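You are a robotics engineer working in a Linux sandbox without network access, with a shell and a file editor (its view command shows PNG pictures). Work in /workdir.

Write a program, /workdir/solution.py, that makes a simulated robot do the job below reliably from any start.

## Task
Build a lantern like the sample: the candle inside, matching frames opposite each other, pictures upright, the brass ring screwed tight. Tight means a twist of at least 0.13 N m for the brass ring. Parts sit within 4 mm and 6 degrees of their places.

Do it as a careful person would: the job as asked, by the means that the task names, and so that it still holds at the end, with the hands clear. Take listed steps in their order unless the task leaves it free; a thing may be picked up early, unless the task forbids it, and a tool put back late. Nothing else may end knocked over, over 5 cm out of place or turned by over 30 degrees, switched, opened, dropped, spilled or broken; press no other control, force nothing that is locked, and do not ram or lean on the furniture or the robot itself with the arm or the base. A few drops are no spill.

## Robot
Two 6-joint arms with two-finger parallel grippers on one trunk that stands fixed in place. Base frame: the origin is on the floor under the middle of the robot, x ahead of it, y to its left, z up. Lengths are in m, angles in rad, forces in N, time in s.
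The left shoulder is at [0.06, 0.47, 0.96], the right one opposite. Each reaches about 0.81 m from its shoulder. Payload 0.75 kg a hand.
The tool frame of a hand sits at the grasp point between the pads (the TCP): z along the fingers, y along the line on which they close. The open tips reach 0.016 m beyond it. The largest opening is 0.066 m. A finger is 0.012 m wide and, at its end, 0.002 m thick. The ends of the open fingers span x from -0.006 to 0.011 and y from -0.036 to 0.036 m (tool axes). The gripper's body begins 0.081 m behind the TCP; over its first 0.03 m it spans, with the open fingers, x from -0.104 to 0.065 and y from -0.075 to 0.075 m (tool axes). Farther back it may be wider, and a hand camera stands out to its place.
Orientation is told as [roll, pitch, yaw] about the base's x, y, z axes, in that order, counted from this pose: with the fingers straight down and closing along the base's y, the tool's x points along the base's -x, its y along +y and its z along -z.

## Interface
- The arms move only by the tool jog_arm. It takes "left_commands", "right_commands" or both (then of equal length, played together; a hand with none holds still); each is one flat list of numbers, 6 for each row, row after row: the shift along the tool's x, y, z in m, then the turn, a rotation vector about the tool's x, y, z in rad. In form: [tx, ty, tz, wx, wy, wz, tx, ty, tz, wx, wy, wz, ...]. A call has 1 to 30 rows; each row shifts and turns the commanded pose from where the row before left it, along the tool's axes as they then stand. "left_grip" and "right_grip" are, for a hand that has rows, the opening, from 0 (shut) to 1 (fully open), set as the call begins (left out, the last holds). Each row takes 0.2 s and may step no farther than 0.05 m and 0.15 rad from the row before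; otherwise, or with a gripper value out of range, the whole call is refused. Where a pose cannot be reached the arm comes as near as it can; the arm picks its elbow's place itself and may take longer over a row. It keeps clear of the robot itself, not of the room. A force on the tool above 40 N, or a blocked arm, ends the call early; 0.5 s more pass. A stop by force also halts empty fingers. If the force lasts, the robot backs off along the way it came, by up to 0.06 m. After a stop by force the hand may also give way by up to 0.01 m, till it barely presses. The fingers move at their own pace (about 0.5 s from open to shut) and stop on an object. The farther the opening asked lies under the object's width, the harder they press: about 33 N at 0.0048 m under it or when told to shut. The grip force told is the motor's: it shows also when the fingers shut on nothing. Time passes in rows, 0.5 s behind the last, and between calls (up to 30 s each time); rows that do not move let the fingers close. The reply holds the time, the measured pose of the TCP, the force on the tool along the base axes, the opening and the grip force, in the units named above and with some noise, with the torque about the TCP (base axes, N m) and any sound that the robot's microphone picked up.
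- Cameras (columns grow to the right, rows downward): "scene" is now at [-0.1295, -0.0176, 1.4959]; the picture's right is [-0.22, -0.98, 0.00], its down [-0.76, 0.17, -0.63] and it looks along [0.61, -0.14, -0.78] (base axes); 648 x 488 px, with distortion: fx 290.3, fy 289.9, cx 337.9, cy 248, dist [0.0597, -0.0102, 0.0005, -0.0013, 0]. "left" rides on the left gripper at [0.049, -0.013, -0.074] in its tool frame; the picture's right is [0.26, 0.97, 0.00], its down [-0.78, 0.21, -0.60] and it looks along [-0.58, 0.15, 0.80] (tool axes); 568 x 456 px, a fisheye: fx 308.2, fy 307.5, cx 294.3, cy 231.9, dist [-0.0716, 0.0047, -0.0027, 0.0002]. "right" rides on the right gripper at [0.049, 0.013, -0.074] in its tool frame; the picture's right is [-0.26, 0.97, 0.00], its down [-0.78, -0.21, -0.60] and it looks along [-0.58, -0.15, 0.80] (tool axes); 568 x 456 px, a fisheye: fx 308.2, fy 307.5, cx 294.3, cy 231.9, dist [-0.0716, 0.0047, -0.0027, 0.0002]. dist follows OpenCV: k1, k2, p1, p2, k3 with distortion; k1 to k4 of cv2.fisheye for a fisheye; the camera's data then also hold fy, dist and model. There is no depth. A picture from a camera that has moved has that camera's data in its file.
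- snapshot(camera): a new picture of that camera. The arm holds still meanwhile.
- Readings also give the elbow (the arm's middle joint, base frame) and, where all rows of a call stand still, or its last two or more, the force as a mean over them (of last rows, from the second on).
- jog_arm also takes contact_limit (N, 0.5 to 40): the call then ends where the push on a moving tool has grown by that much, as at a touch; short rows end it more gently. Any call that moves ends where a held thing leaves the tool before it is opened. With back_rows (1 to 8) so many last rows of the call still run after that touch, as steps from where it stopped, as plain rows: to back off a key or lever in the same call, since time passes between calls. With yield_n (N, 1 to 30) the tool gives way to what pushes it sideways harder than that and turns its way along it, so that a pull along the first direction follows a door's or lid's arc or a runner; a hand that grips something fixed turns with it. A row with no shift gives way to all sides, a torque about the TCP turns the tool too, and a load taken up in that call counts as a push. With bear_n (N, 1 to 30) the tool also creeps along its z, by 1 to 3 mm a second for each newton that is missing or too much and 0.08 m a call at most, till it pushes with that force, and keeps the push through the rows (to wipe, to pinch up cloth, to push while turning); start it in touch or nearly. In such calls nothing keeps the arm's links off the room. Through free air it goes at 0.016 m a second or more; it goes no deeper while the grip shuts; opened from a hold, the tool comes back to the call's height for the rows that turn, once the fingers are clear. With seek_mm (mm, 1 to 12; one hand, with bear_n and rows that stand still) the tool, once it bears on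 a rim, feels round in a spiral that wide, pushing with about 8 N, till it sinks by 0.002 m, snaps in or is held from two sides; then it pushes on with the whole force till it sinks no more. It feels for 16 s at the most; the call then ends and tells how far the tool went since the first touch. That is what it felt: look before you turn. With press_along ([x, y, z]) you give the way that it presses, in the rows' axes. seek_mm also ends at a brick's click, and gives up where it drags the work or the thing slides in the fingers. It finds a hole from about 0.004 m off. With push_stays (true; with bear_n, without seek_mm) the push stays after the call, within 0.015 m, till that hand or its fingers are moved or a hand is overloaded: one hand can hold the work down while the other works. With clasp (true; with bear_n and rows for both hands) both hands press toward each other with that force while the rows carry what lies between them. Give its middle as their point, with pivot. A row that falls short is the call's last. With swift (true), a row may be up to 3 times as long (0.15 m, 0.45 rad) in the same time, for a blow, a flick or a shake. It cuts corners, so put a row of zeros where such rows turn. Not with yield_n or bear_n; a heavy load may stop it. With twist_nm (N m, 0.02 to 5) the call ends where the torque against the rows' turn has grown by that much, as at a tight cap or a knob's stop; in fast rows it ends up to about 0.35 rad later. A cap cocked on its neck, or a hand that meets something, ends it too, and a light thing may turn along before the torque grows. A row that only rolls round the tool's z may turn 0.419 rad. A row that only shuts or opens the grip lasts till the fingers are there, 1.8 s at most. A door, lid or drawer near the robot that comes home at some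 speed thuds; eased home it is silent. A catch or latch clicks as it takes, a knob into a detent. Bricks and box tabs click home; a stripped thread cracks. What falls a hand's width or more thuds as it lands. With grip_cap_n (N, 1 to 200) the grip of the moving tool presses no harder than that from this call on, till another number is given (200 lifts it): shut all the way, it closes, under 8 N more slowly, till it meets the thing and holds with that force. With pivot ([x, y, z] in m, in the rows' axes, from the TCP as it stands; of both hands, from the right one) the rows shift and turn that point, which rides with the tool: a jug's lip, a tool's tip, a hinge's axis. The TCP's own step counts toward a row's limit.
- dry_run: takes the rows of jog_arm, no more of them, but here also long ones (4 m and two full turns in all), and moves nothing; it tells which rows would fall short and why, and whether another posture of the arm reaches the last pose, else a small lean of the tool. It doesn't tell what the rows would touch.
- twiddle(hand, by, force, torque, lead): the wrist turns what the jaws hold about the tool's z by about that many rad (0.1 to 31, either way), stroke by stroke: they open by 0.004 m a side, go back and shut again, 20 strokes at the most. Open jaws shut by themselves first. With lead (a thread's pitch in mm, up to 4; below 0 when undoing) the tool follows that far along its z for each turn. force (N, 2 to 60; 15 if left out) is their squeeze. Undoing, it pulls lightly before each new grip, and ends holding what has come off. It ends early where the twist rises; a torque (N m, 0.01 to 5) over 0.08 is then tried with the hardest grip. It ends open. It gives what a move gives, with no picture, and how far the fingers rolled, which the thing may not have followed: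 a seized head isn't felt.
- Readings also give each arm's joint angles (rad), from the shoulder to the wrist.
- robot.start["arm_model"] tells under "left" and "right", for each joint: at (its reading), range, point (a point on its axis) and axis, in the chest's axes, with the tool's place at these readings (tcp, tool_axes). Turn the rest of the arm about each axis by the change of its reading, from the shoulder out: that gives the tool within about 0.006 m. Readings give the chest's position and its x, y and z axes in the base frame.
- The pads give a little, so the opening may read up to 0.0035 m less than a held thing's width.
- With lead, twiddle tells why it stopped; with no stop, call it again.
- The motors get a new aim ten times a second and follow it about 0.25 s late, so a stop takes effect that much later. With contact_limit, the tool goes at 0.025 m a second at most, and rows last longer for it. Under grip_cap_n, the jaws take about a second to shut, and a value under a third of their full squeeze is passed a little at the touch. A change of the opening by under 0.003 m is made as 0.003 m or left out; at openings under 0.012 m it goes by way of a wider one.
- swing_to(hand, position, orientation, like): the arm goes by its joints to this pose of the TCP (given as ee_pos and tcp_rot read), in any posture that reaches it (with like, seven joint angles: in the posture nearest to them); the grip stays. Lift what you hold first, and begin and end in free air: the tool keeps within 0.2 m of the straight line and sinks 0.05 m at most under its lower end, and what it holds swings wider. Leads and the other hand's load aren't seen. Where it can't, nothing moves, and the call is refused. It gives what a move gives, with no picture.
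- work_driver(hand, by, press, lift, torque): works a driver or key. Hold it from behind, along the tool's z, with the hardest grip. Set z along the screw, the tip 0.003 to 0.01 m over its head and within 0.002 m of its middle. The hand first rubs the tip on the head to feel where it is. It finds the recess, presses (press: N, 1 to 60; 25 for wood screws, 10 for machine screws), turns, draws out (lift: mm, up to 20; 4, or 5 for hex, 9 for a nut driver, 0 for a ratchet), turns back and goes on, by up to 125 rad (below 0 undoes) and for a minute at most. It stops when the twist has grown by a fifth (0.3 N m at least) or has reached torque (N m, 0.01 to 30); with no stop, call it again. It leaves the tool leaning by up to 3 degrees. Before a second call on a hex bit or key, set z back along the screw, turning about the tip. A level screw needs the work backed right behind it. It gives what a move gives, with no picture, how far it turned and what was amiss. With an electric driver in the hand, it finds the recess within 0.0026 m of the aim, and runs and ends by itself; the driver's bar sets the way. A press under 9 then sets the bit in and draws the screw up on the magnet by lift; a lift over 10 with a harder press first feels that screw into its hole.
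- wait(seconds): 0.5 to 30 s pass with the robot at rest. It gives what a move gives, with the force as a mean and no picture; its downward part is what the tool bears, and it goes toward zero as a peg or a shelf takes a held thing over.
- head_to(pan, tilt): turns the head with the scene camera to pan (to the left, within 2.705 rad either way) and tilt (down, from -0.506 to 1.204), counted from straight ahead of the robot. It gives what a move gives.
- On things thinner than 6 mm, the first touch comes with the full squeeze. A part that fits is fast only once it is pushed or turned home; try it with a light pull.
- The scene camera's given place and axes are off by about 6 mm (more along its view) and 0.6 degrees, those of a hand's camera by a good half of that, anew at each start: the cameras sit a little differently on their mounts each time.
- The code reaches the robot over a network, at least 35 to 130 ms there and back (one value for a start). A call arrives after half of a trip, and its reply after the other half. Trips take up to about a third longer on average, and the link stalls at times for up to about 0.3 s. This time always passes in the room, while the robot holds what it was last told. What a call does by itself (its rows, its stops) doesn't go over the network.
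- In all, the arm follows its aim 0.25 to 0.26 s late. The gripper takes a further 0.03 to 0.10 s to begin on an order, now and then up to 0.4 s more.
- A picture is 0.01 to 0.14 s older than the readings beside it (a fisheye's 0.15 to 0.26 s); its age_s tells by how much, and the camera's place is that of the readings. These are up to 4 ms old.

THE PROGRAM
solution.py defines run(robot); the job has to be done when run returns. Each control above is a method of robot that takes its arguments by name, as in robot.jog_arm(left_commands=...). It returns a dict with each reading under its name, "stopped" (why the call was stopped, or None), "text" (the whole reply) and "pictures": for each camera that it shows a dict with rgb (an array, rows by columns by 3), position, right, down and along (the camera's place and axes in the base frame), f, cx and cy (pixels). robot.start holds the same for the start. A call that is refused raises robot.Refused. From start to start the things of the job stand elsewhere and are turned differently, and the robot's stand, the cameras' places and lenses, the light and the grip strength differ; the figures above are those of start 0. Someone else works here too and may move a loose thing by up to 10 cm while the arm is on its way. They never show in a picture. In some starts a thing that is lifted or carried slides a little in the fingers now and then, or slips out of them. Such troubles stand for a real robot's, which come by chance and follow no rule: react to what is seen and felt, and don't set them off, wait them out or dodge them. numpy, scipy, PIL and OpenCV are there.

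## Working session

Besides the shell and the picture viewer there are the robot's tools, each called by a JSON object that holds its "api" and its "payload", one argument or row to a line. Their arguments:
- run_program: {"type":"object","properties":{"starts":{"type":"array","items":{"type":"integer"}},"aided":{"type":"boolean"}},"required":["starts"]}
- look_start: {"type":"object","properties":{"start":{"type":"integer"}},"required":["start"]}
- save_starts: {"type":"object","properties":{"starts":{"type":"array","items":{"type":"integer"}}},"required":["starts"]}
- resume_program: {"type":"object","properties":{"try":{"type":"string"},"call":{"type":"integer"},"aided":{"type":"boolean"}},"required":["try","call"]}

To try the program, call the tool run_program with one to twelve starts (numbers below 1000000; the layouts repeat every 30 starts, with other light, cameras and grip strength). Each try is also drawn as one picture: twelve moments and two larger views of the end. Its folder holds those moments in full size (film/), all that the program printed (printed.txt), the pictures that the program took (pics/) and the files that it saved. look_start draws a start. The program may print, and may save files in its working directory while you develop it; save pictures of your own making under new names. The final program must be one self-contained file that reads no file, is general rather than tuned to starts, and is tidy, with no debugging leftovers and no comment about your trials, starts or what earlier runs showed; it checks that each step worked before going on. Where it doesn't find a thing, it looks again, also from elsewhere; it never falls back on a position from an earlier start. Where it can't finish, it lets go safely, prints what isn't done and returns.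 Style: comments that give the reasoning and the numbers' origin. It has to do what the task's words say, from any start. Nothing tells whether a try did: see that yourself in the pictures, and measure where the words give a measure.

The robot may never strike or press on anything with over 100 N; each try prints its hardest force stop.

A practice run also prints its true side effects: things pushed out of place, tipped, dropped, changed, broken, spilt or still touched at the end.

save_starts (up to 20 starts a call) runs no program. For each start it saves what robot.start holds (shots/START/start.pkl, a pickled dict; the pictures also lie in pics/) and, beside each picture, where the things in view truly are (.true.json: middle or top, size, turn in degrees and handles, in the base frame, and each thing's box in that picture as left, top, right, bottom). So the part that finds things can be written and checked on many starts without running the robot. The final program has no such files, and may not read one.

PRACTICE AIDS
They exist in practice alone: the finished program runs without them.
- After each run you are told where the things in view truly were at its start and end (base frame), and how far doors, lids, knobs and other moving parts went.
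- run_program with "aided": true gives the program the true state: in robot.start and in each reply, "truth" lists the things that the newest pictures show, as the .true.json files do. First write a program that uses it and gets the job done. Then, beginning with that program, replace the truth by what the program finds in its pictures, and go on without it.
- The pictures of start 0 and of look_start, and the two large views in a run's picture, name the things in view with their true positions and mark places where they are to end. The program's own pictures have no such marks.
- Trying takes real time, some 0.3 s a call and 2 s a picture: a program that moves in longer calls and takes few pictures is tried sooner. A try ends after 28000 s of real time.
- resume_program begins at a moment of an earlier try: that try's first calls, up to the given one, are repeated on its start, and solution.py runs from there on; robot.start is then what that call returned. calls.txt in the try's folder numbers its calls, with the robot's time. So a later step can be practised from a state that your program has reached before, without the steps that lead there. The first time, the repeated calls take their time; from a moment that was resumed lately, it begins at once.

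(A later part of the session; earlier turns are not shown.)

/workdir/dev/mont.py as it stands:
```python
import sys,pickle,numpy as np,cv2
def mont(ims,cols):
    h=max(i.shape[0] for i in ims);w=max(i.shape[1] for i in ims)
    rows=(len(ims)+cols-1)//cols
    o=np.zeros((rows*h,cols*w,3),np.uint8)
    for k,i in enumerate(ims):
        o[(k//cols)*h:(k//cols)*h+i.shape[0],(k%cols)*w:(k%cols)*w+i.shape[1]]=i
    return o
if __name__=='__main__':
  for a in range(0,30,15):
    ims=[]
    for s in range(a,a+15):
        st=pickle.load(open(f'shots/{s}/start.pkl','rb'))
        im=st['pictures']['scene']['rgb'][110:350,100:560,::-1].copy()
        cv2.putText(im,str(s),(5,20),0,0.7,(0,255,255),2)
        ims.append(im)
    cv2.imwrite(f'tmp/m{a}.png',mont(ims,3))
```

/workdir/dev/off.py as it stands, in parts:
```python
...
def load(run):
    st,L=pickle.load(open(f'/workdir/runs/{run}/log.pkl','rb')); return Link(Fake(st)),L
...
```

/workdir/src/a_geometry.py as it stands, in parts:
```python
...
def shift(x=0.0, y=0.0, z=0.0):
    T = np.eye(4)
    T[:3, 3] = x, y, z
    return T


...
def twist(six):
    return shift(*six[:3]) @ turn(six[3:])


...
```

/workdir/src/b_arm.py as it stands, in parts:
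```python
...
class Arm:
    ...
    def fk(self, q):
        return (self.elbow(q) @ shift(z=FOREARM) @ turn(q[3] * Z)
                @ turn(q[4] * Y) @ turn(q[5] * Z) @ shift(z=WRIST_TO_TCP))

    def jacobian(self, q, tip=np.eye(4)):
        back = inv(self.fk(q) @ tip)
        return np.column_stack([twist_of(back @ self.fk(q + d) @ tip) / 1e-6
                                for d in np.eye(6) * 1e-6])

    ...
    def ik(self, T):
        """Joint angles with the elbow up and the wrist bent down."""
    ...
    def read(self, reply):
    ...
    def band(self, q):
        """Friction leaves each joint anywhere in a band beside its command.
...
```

View /workdir/tmp/a.png

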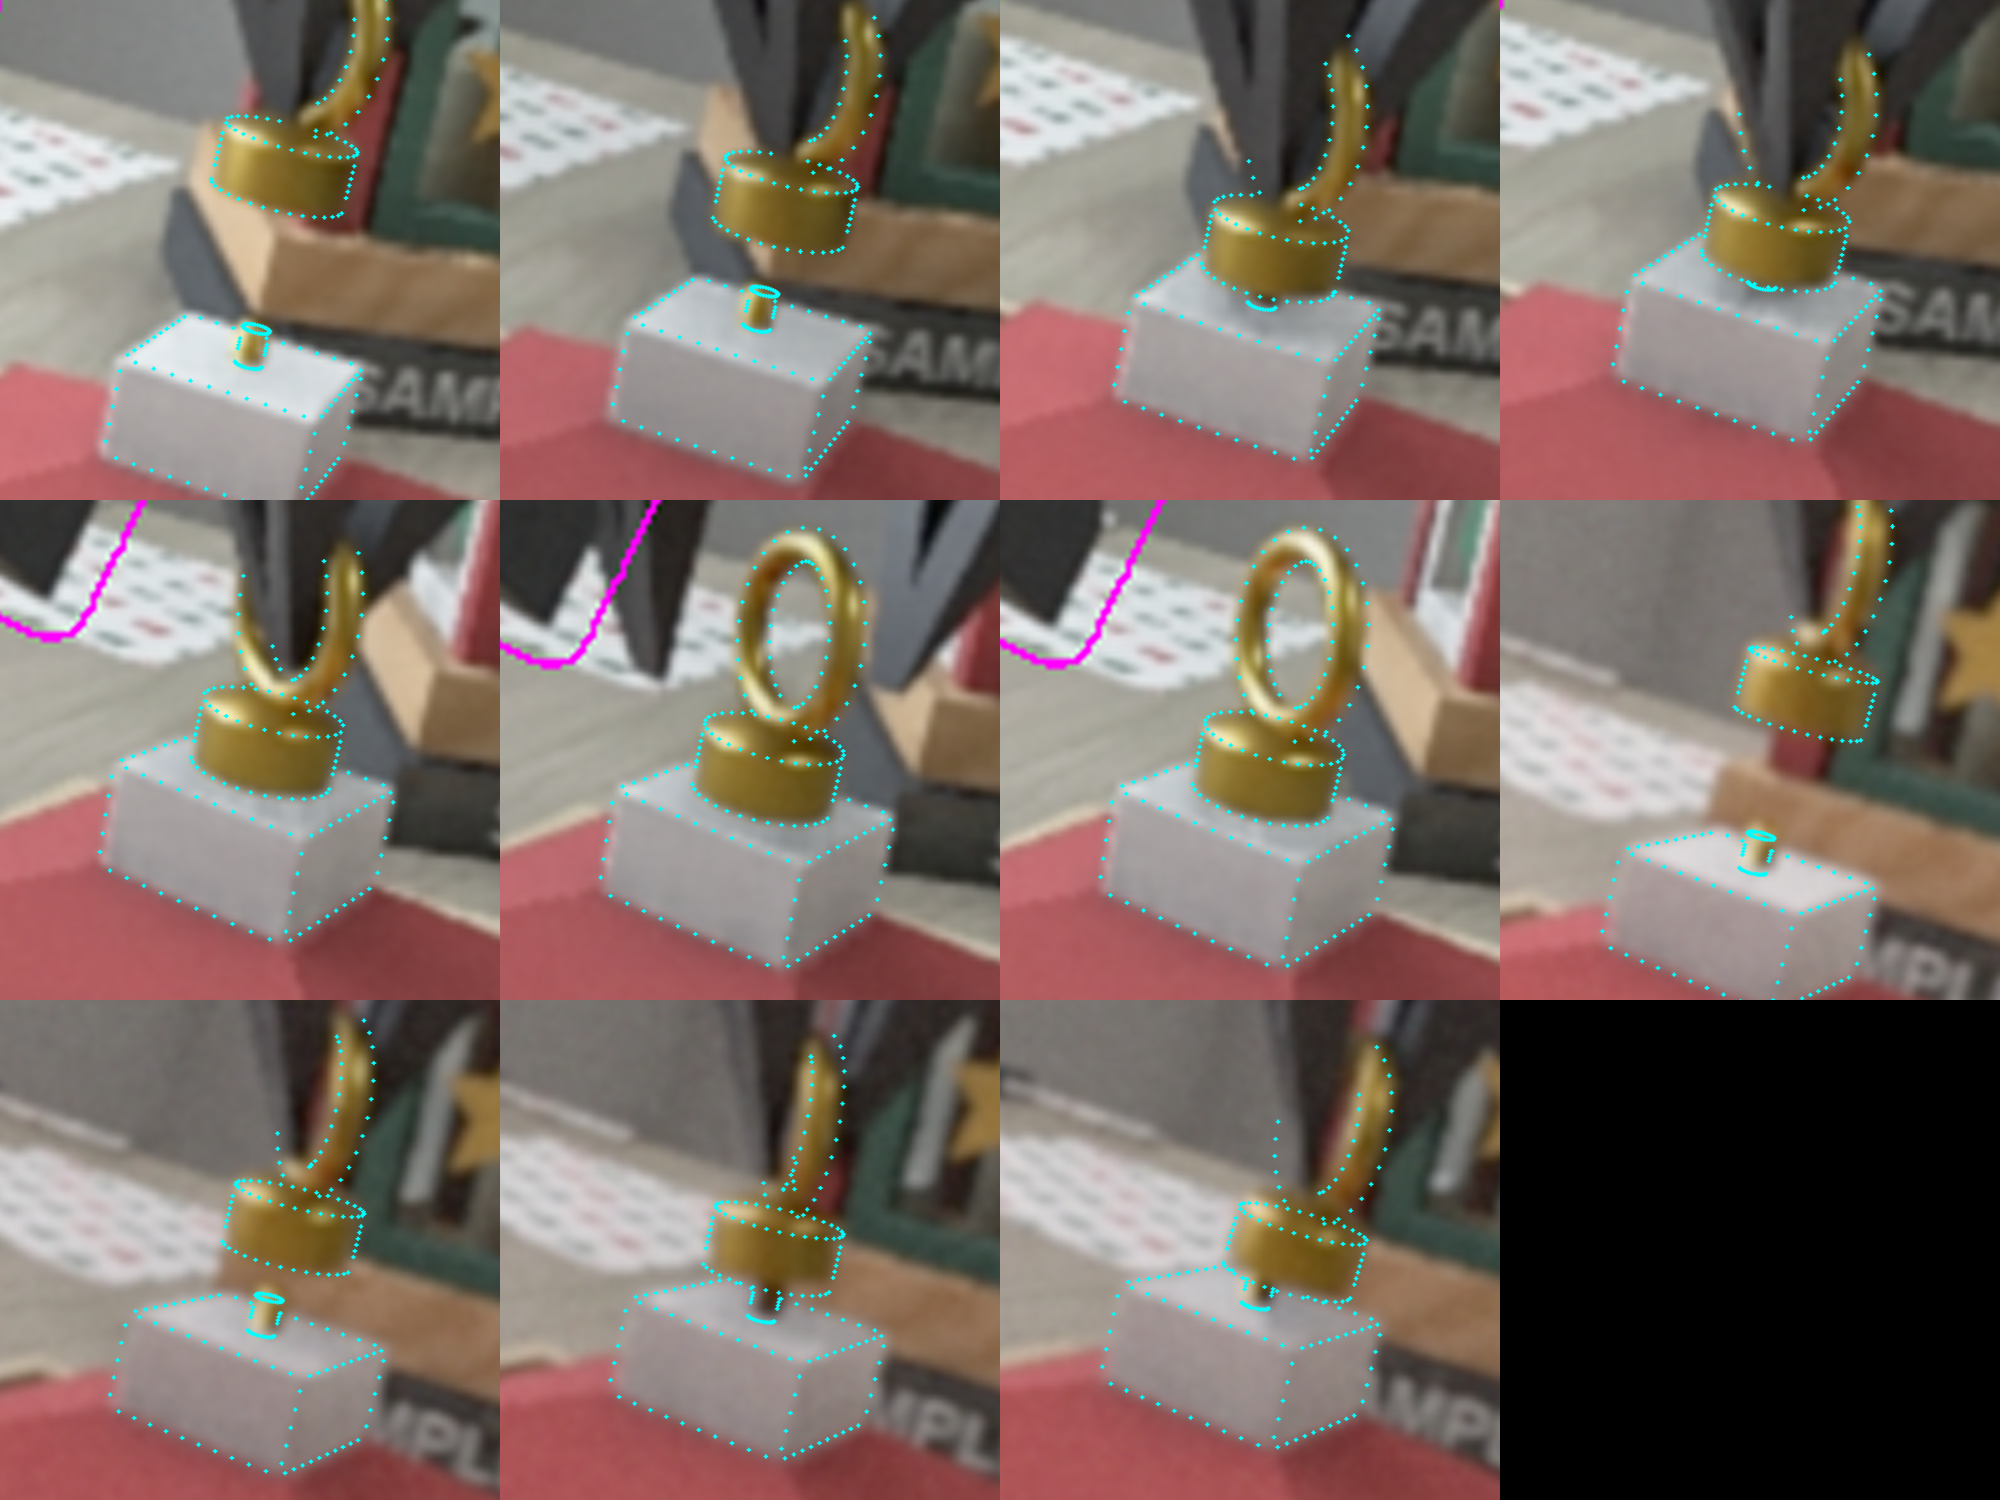

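```bash
cd /workdir
cat > tmp/t3.py <<'E'
exec(open('/workdir/dev/off.py').read())
for run in ['015_start39','015_start30','014_start7','014_start28','013_start9']:
  link,L=load(run)
  for arm in link.arms:
    h=arm.hand; D=[];Tq=[]
    for n,k,r,st in L:
        if n=='jog_arm' and h+'_commands' in k and h+'_grip' not in k and not r['stopped']:
            s=st[h]; mid,half=arm.band(s['aim']); qc=s['aim']-mid+s['way']*half
            T=arm.fk(s['q']); J=arm.jacobian(s['q']); W=np.r_[T[:3,:3].T@r[h+'_ft_force'],T[:3,:3].T@r[h+'_ft_torque']]
            D.append(qc-s['q']); Tq.append(J.T@W)
    if len(D)<30: continue
    D=np.array(D);Tq=np.array(Tq); out=[]
    for j in range(6):
        p=np.polyfit(Tq[:,j],D[:,j],1); out.append('K=%.0f off=%.1f res=%.1f sd=%.1f'%(-1/p[0],p[1]*1e3,np.std(D[:,j]-np.polyval(p,Tq[:,j]))*1e3,D[:,j].std()*1e3))
    print(run,h,len(D),' | '.join(out))
E
python3 tmp/t3.py
```

```text
015_start39 right 75 K=315 off=2.4 res=2.6 sd=2.8 | K=-5596 off=-11.6 res=13.4 sd=13.4 | K=376 off=1.0 res=12.6 sd=13.6 | K=92 off=-3.1 res=5.1 sd=5.5 | K=-2839 off=-8.3 res=14.0 sd=14.1 | K=17 off=8.9 res=8.2 sd=8.5
015_start30 right 75 K=195 off=3.2 res=3.6 sd=4.1 | K=226 off=-15.5 res=17.7 sd=18.8 | K=416 off=-7.3 res=13.1 sd=14.1 | K=1016 off=-1.2 res=5.3 sd=5.3 | K=488 off=1.0 res=15.8 sd=15.9 | K=137 off=7.4 res=9.0 sd=9.0
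014_start7 left 133 K=375 off=-0.7 res=2.5 sd=2.7 | K=280 off=-19.0 res=16.4 sd=18.2 | K=386 off=-0.5 res=13.7 sd=14.9 | K=276 off=-1.7 res=4.7 sd=4.8 | K=1133 off=-7.1 res=12.7 sd=12.8 | K=28 off=1.1 res=6.4 sd=6.4
014_start7 right 62 K=1139 off=-0.5 res=3.8 sd=3.9 | K=178 off=-15.5 res=15.1 sd=17.0 | K=264 off=-1.4 res=11.6 sd=13.3 | K=-127 off=-0.0 res=7.8 sd=8.0 | K=1211 off=-2.5 res=13.3 sd=13.3 | K=-13 off=0.7 res=7.5 sd=7.7
014_start28 left 191 K=367 off=-3.0 res=3.0 sd=3.1 | K=159 off=-14.8 res=10.9 sd=15.0 | K=266 off=-9.6 res=7.7 sd=9.5 | K=306 off=1.7 res=4.3 sd=4.3 | K=-596 off=3.5 res=8.7 sd=8.7 | K=-43 off=-5.4 res=6.2 sd=6.2
014_start28 right 34 K=501 off=1.9 res=5.2 sd=5.3 | K=223 off=-9.3 res=16.1 sd=16.7 | K=517 off=-6.1 res=21.8 sd=22.0 | K=156 off=1.1 res=8.2 sd=8.3 | K=212 off=-1.3 res=21.9 sd=22.4 | K=-31 off=0.7 res=10.1 sd=10.2
013_start9 left 113 K=323 off=0.7 res=2.5 sd=2.7 | K=265 off=-15.9 res=16.3 sd=17.9 | K=366 off=-4.2 res=7.4 sd=9.4 | K=120 off=0.6 res=2.7 sd=2.9 | K=-1726 off=-5.3 res=6.8 sd=6.9 | K=30 off=-1.0 res=3.8 sd=3.9
```

```bash
cd /workdir; cat > tmp/t3.py <<'E'
exec(open('/workdir/dev/off.py').read())
from scipy.stats import theilslopes
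for run in ['015_start39','015_start30','014_start7','014_start28','013_start9']:
  link,L=load(run)
  for arm in link.arms:
    h=arm.hand; D=[];Tq=[]; C=None
    for n,k,r,st in L:
        if n=='swing_to' and k['hand']==h:
            C=shift(*k['position']); C[:3,:3]=Rotation.from_euler('xyz',k['orientation']).as_matrix()@np.diag([-1,1,-1])
        if n=='jog_arm' and h+'_commands' in k:
            for row in np.reshape(k[h+'_commands'],(-1,6)): C=C@twist(row)
            s=st[h]; qc=arm.ik(C)
            T=arm.fk(s['q']); J=arm.jacobian(s['q']); W=np.r_[T[:3,:3].T@r[h+'_ft_force'],T[:3,:3].T@r[h+'_ft_torque']]
            if len(k[h+'_commands'])<180: D.append(qc-s['q']); Tq.append(J.T@W)
    if len(D)<30: continue
    D=np.array(D);Tq=np.array(Tq); out=[]
    for j in range(6):
        p=theilslopes(D[:,j],Tq[:,j])[:2]; out.append('K=%.0f off=%.1f res=%.1f sd=%.1f'%(-1/p[0],p[1]*1e3,np.std(D[:,j]-np.polyval(p,Tq[:,j]))*1e3,D[:,j].std()*1e3))
    print(run,h,len(D),' | '.join(out))
    if run=='015_start39': print(np.c_[D[-45:-15]*1e3,Tq[-45:-15]])
E
python3 tmp/t3.py
```

```text
015_start39 right 91 K=311 off=2.4 res=2.5 sd=2.7 | K=1098 off=-6.3 res=12.2 sd=12.2 | K=262 off=-0.4 res=3.6 sd=8.1 | K=125 off=-3.0 res=5.0 sd=5.2 | K=-241 off=-7.2 res=5.5 sd=6.3 | K=14 off=10.0 res=7.2 sd=7.6
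[[ -1.67 -24.42   9.2    7.03 -13.08  -1.71  -0.25  -1.44  -1.66  -0.06  -0.19  -0.  ]
 [  1.8  -22.39   5.28  -3.8   -2.27  14.29   0.04  -1.16  -2.75   0.02  -1.     0.01]
 [  2.9    3.94  -7.01 -11.1   -2.13  18.     0.33  -1.53   1.21   0.25   1.2   -0.  ]
 [ -0.12   2.31  -4.99  -7.91  -3.31  10.4    0.28  -1.09   0.74   0.29   0.83   0.01]
 [  1.16  -3.81  -4.74  -6.33  -3.59  10.4    0.12  -0.02   0.51   0.08   0.36   0.  ]
 [ -1.59  -6.83  -4.35  -0.19  -4.2   -0.45  -0.3    0.21   0.68  -0.14   0.44   0.03]
 [ -0.75  -7.33  -3.15  -0.71  -4.52   1.55   0.31   0.25   1.33   0.08   0.63  -0.01]
 [  2.78 -21.55   6.02  -0.15 -10.91   6.22  -0.08  -1.12  -1.17  -0.05  -0.08  -0.04]
 [  3.79 -24.53  11.09   2.7  -16.72  11.35  -0.54  -1.58  -1.37  -0.21   0.03  -0.02]
 [  6.95 -21.34   7.47 -11.06 -11.6   20.76  -0.12  -1.55  -2.49  -0.1   -0.68  -0.06]
 [  5.19 -20.91   5.59 -10.55  -6.06  18.04   0.04  -2.14  -2.62   0.06  -0.57   0.02]
 [  3.32   4.23  -4.4   -9.91  -5.93  14.97  -0.24  -1.55   1.22  -0.05   1.24  -0.05]
 [  1.59   2.83  -2.7   -8.81  -6.15  15.84  -0.42  -2.11   0.79  -0.11   1.25  -0.02]
 [  0.32  -4.91  -1.65  -3.91  -2.62   6.84  -0.32  -0.31   0.51  -0.17   0.57  -0.04]
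 [ -0.82  -5.01  -8.82   4.55   2.56  -2.13   0.39   0.29   2.14   0.18   1.06   0.02]
 [  2.25  -7.07  -6.01  -0.91  -0.93   5.87   0.42   0.48   2.34   0.12   1.14   0.02]
 [  3.82 -23.34   6.06   1.38 -13.    14.88  -0.35  -1.77  -1.96  -0.27  -0.22  -0.08]
 [  5.44 -21.24   4.23  -2.46 -12.88  16.97  -0.21  -1.53  -2.53  -0.14  -0.71  -0.09]
 [  4.37 -23.6    7.09  -4.66 -13.45  15.88   0.17  -1.7   -2.16   0.05  -0.41  -0.02]
 [  0.4  -22.46   5.17  -4.7   -6.42  10.3   -0.13  -1.26  -2.21  -0.08  -0.75  -0.05]
 [  0.48   4.68  -6.24 -12.94  -7.49  14.36   0.76  -1.19   0.77   0.46   0.84   0.01]
 [ -0.45   4.24  -6.87 -12.59  -1.16  14.69   0.55  -1.67   0.84   0.4    1.15  -0.  ]
 [  3.98  -3.77  -6.16 -10.81  -0.29  17.69   0.07   0.25   1.54   0.07   0.72  -0.03]
 [  4.05  -4.71  -9.85  -2.91   0.7   13.68   0.14   0.75   2.26   0.02   0.92   0.03]
 [  4.47  -5.83  -6.36  -3.62  -1.17  13.68   0.11   0.29   1.34   0.01   0.63   0.  ]
 [  5.17 -26.07  10.58   0.77 -18.59  17.09  -0.24  -2.    -2.1   -0.19  -0.26  -0.08]
 [  5.09 -22.42   6.58   0.9  -13.41  15.15  -0.64  -1.51  -1.7   -0.33  -0.24  -0.05]
 [  4.07 -24.29   9.04  -3.62 -15.38  12.54  -0.04  -1.61  -2.68  -0.01  -0.78  -0.02]
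 [  3.   -24.44   8.38 -10.95  -9.32  22.04   0.17  -1.15  -2.04   0.03  -0.79  -0.02]
 [  0.35   7.25  -9.44 -12.45  -0.21  22.16   0.75  -1.78   1.36   0.43   1.49   0.02]]
015_start30 right 91 K=189 off=3.9 res=3.6 sd=4.0 | K=1044 off=-2.4 res=17.0 sd=17.4 | K=326 off=-6.7 res=4.6 sd=8.2 | K=491 off=-2.3 res=5.1 sd=5.1 | K=-979 off=3.6 res=7.9 sd=8.0 | K=-65 off=8.7 res=8.4 sd=8.4
014_start7 left 150 K=454 off=-0.9 res=2.3 sd=2.5 | K=641 off=-9.7 res=16.7 sd=17.9 | K=293 off=-2.6 res=8.4 sd=10.9 | K=809 off=-1.3 res=4.2 sd=4.3 | K=-1875 off=-6.0 res=7.1 sd=7.1 | K=86 off=1.6 res=4.9 sd=5.0
014_start7 right 70 K=767 off=-0.1 res=3.7 sd=3.7 | K=313 off=-10.5 res=14.3 sd=16.1 | K=243 off=-0.8 res=6.6 sd=9.8 | K=-123 off=0.8 res=7.4 sd=7.6 | K=-1417 off=-3.1 res=7.1 sd=7.2 | K=-31 off=0.8 res=6.8 sd=6.9
014_start28 left 213 K=372 off=-3.1 res=3.0 sd=3.1 | K=199 off=-9.7 res=10.8 sd=15.0 | K=308 off=-8.4 res=6.3 sd=8.0 | K=464 off=2.4 res=3.6 sd=3.6 | K=466236 off=3.7 res=5.8 sd=5.8 | K=-240 off=-5.6 res=5.1 sd=5.1
014_start28 right 36 K=315 off=2.9 res=5.1 sd=5.1 | K=427 off=-4.8 res=15.2 sd=15.8 | K=208 off=-6.5 res=6.9 sd=10.6 | K=195 off=-1.0 res=7.9 sd=7.9 | K=-3989 off=1.5 res=8.2 sd=8.2 | K=-435 off=-0.2 res=8.4 sd=8.4
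013_start9 left 127 K=295 off=1.0 res=2.5 sd=2.7 | K=366 off=-7.4 res=16.0 sd=17.6 | K=360 off=-3.6 res=7.4 sd=9.3 | K=135 off=0.3 res=2.6 sd=2.8 | K=-3837 off=-5.9 res=6.7 sd=6.7 | K=31 off=-0.5 res=3.7 sd=3.8
013_start9 right 30 K=384 off=1.6 res=3.6 sd=3.6 | K=4302 off=-6.3 res=11.7 sd=11.8 | K=212 off=-3.6 res=5.0 sd=10.8 | K=-119 off=-2.0 res=3.8 sd=3.8 | K=-154 off=-1.2 res=5.4 sd=7.6 | K=14 off=4.6 res=5.3 sd=5.7
```

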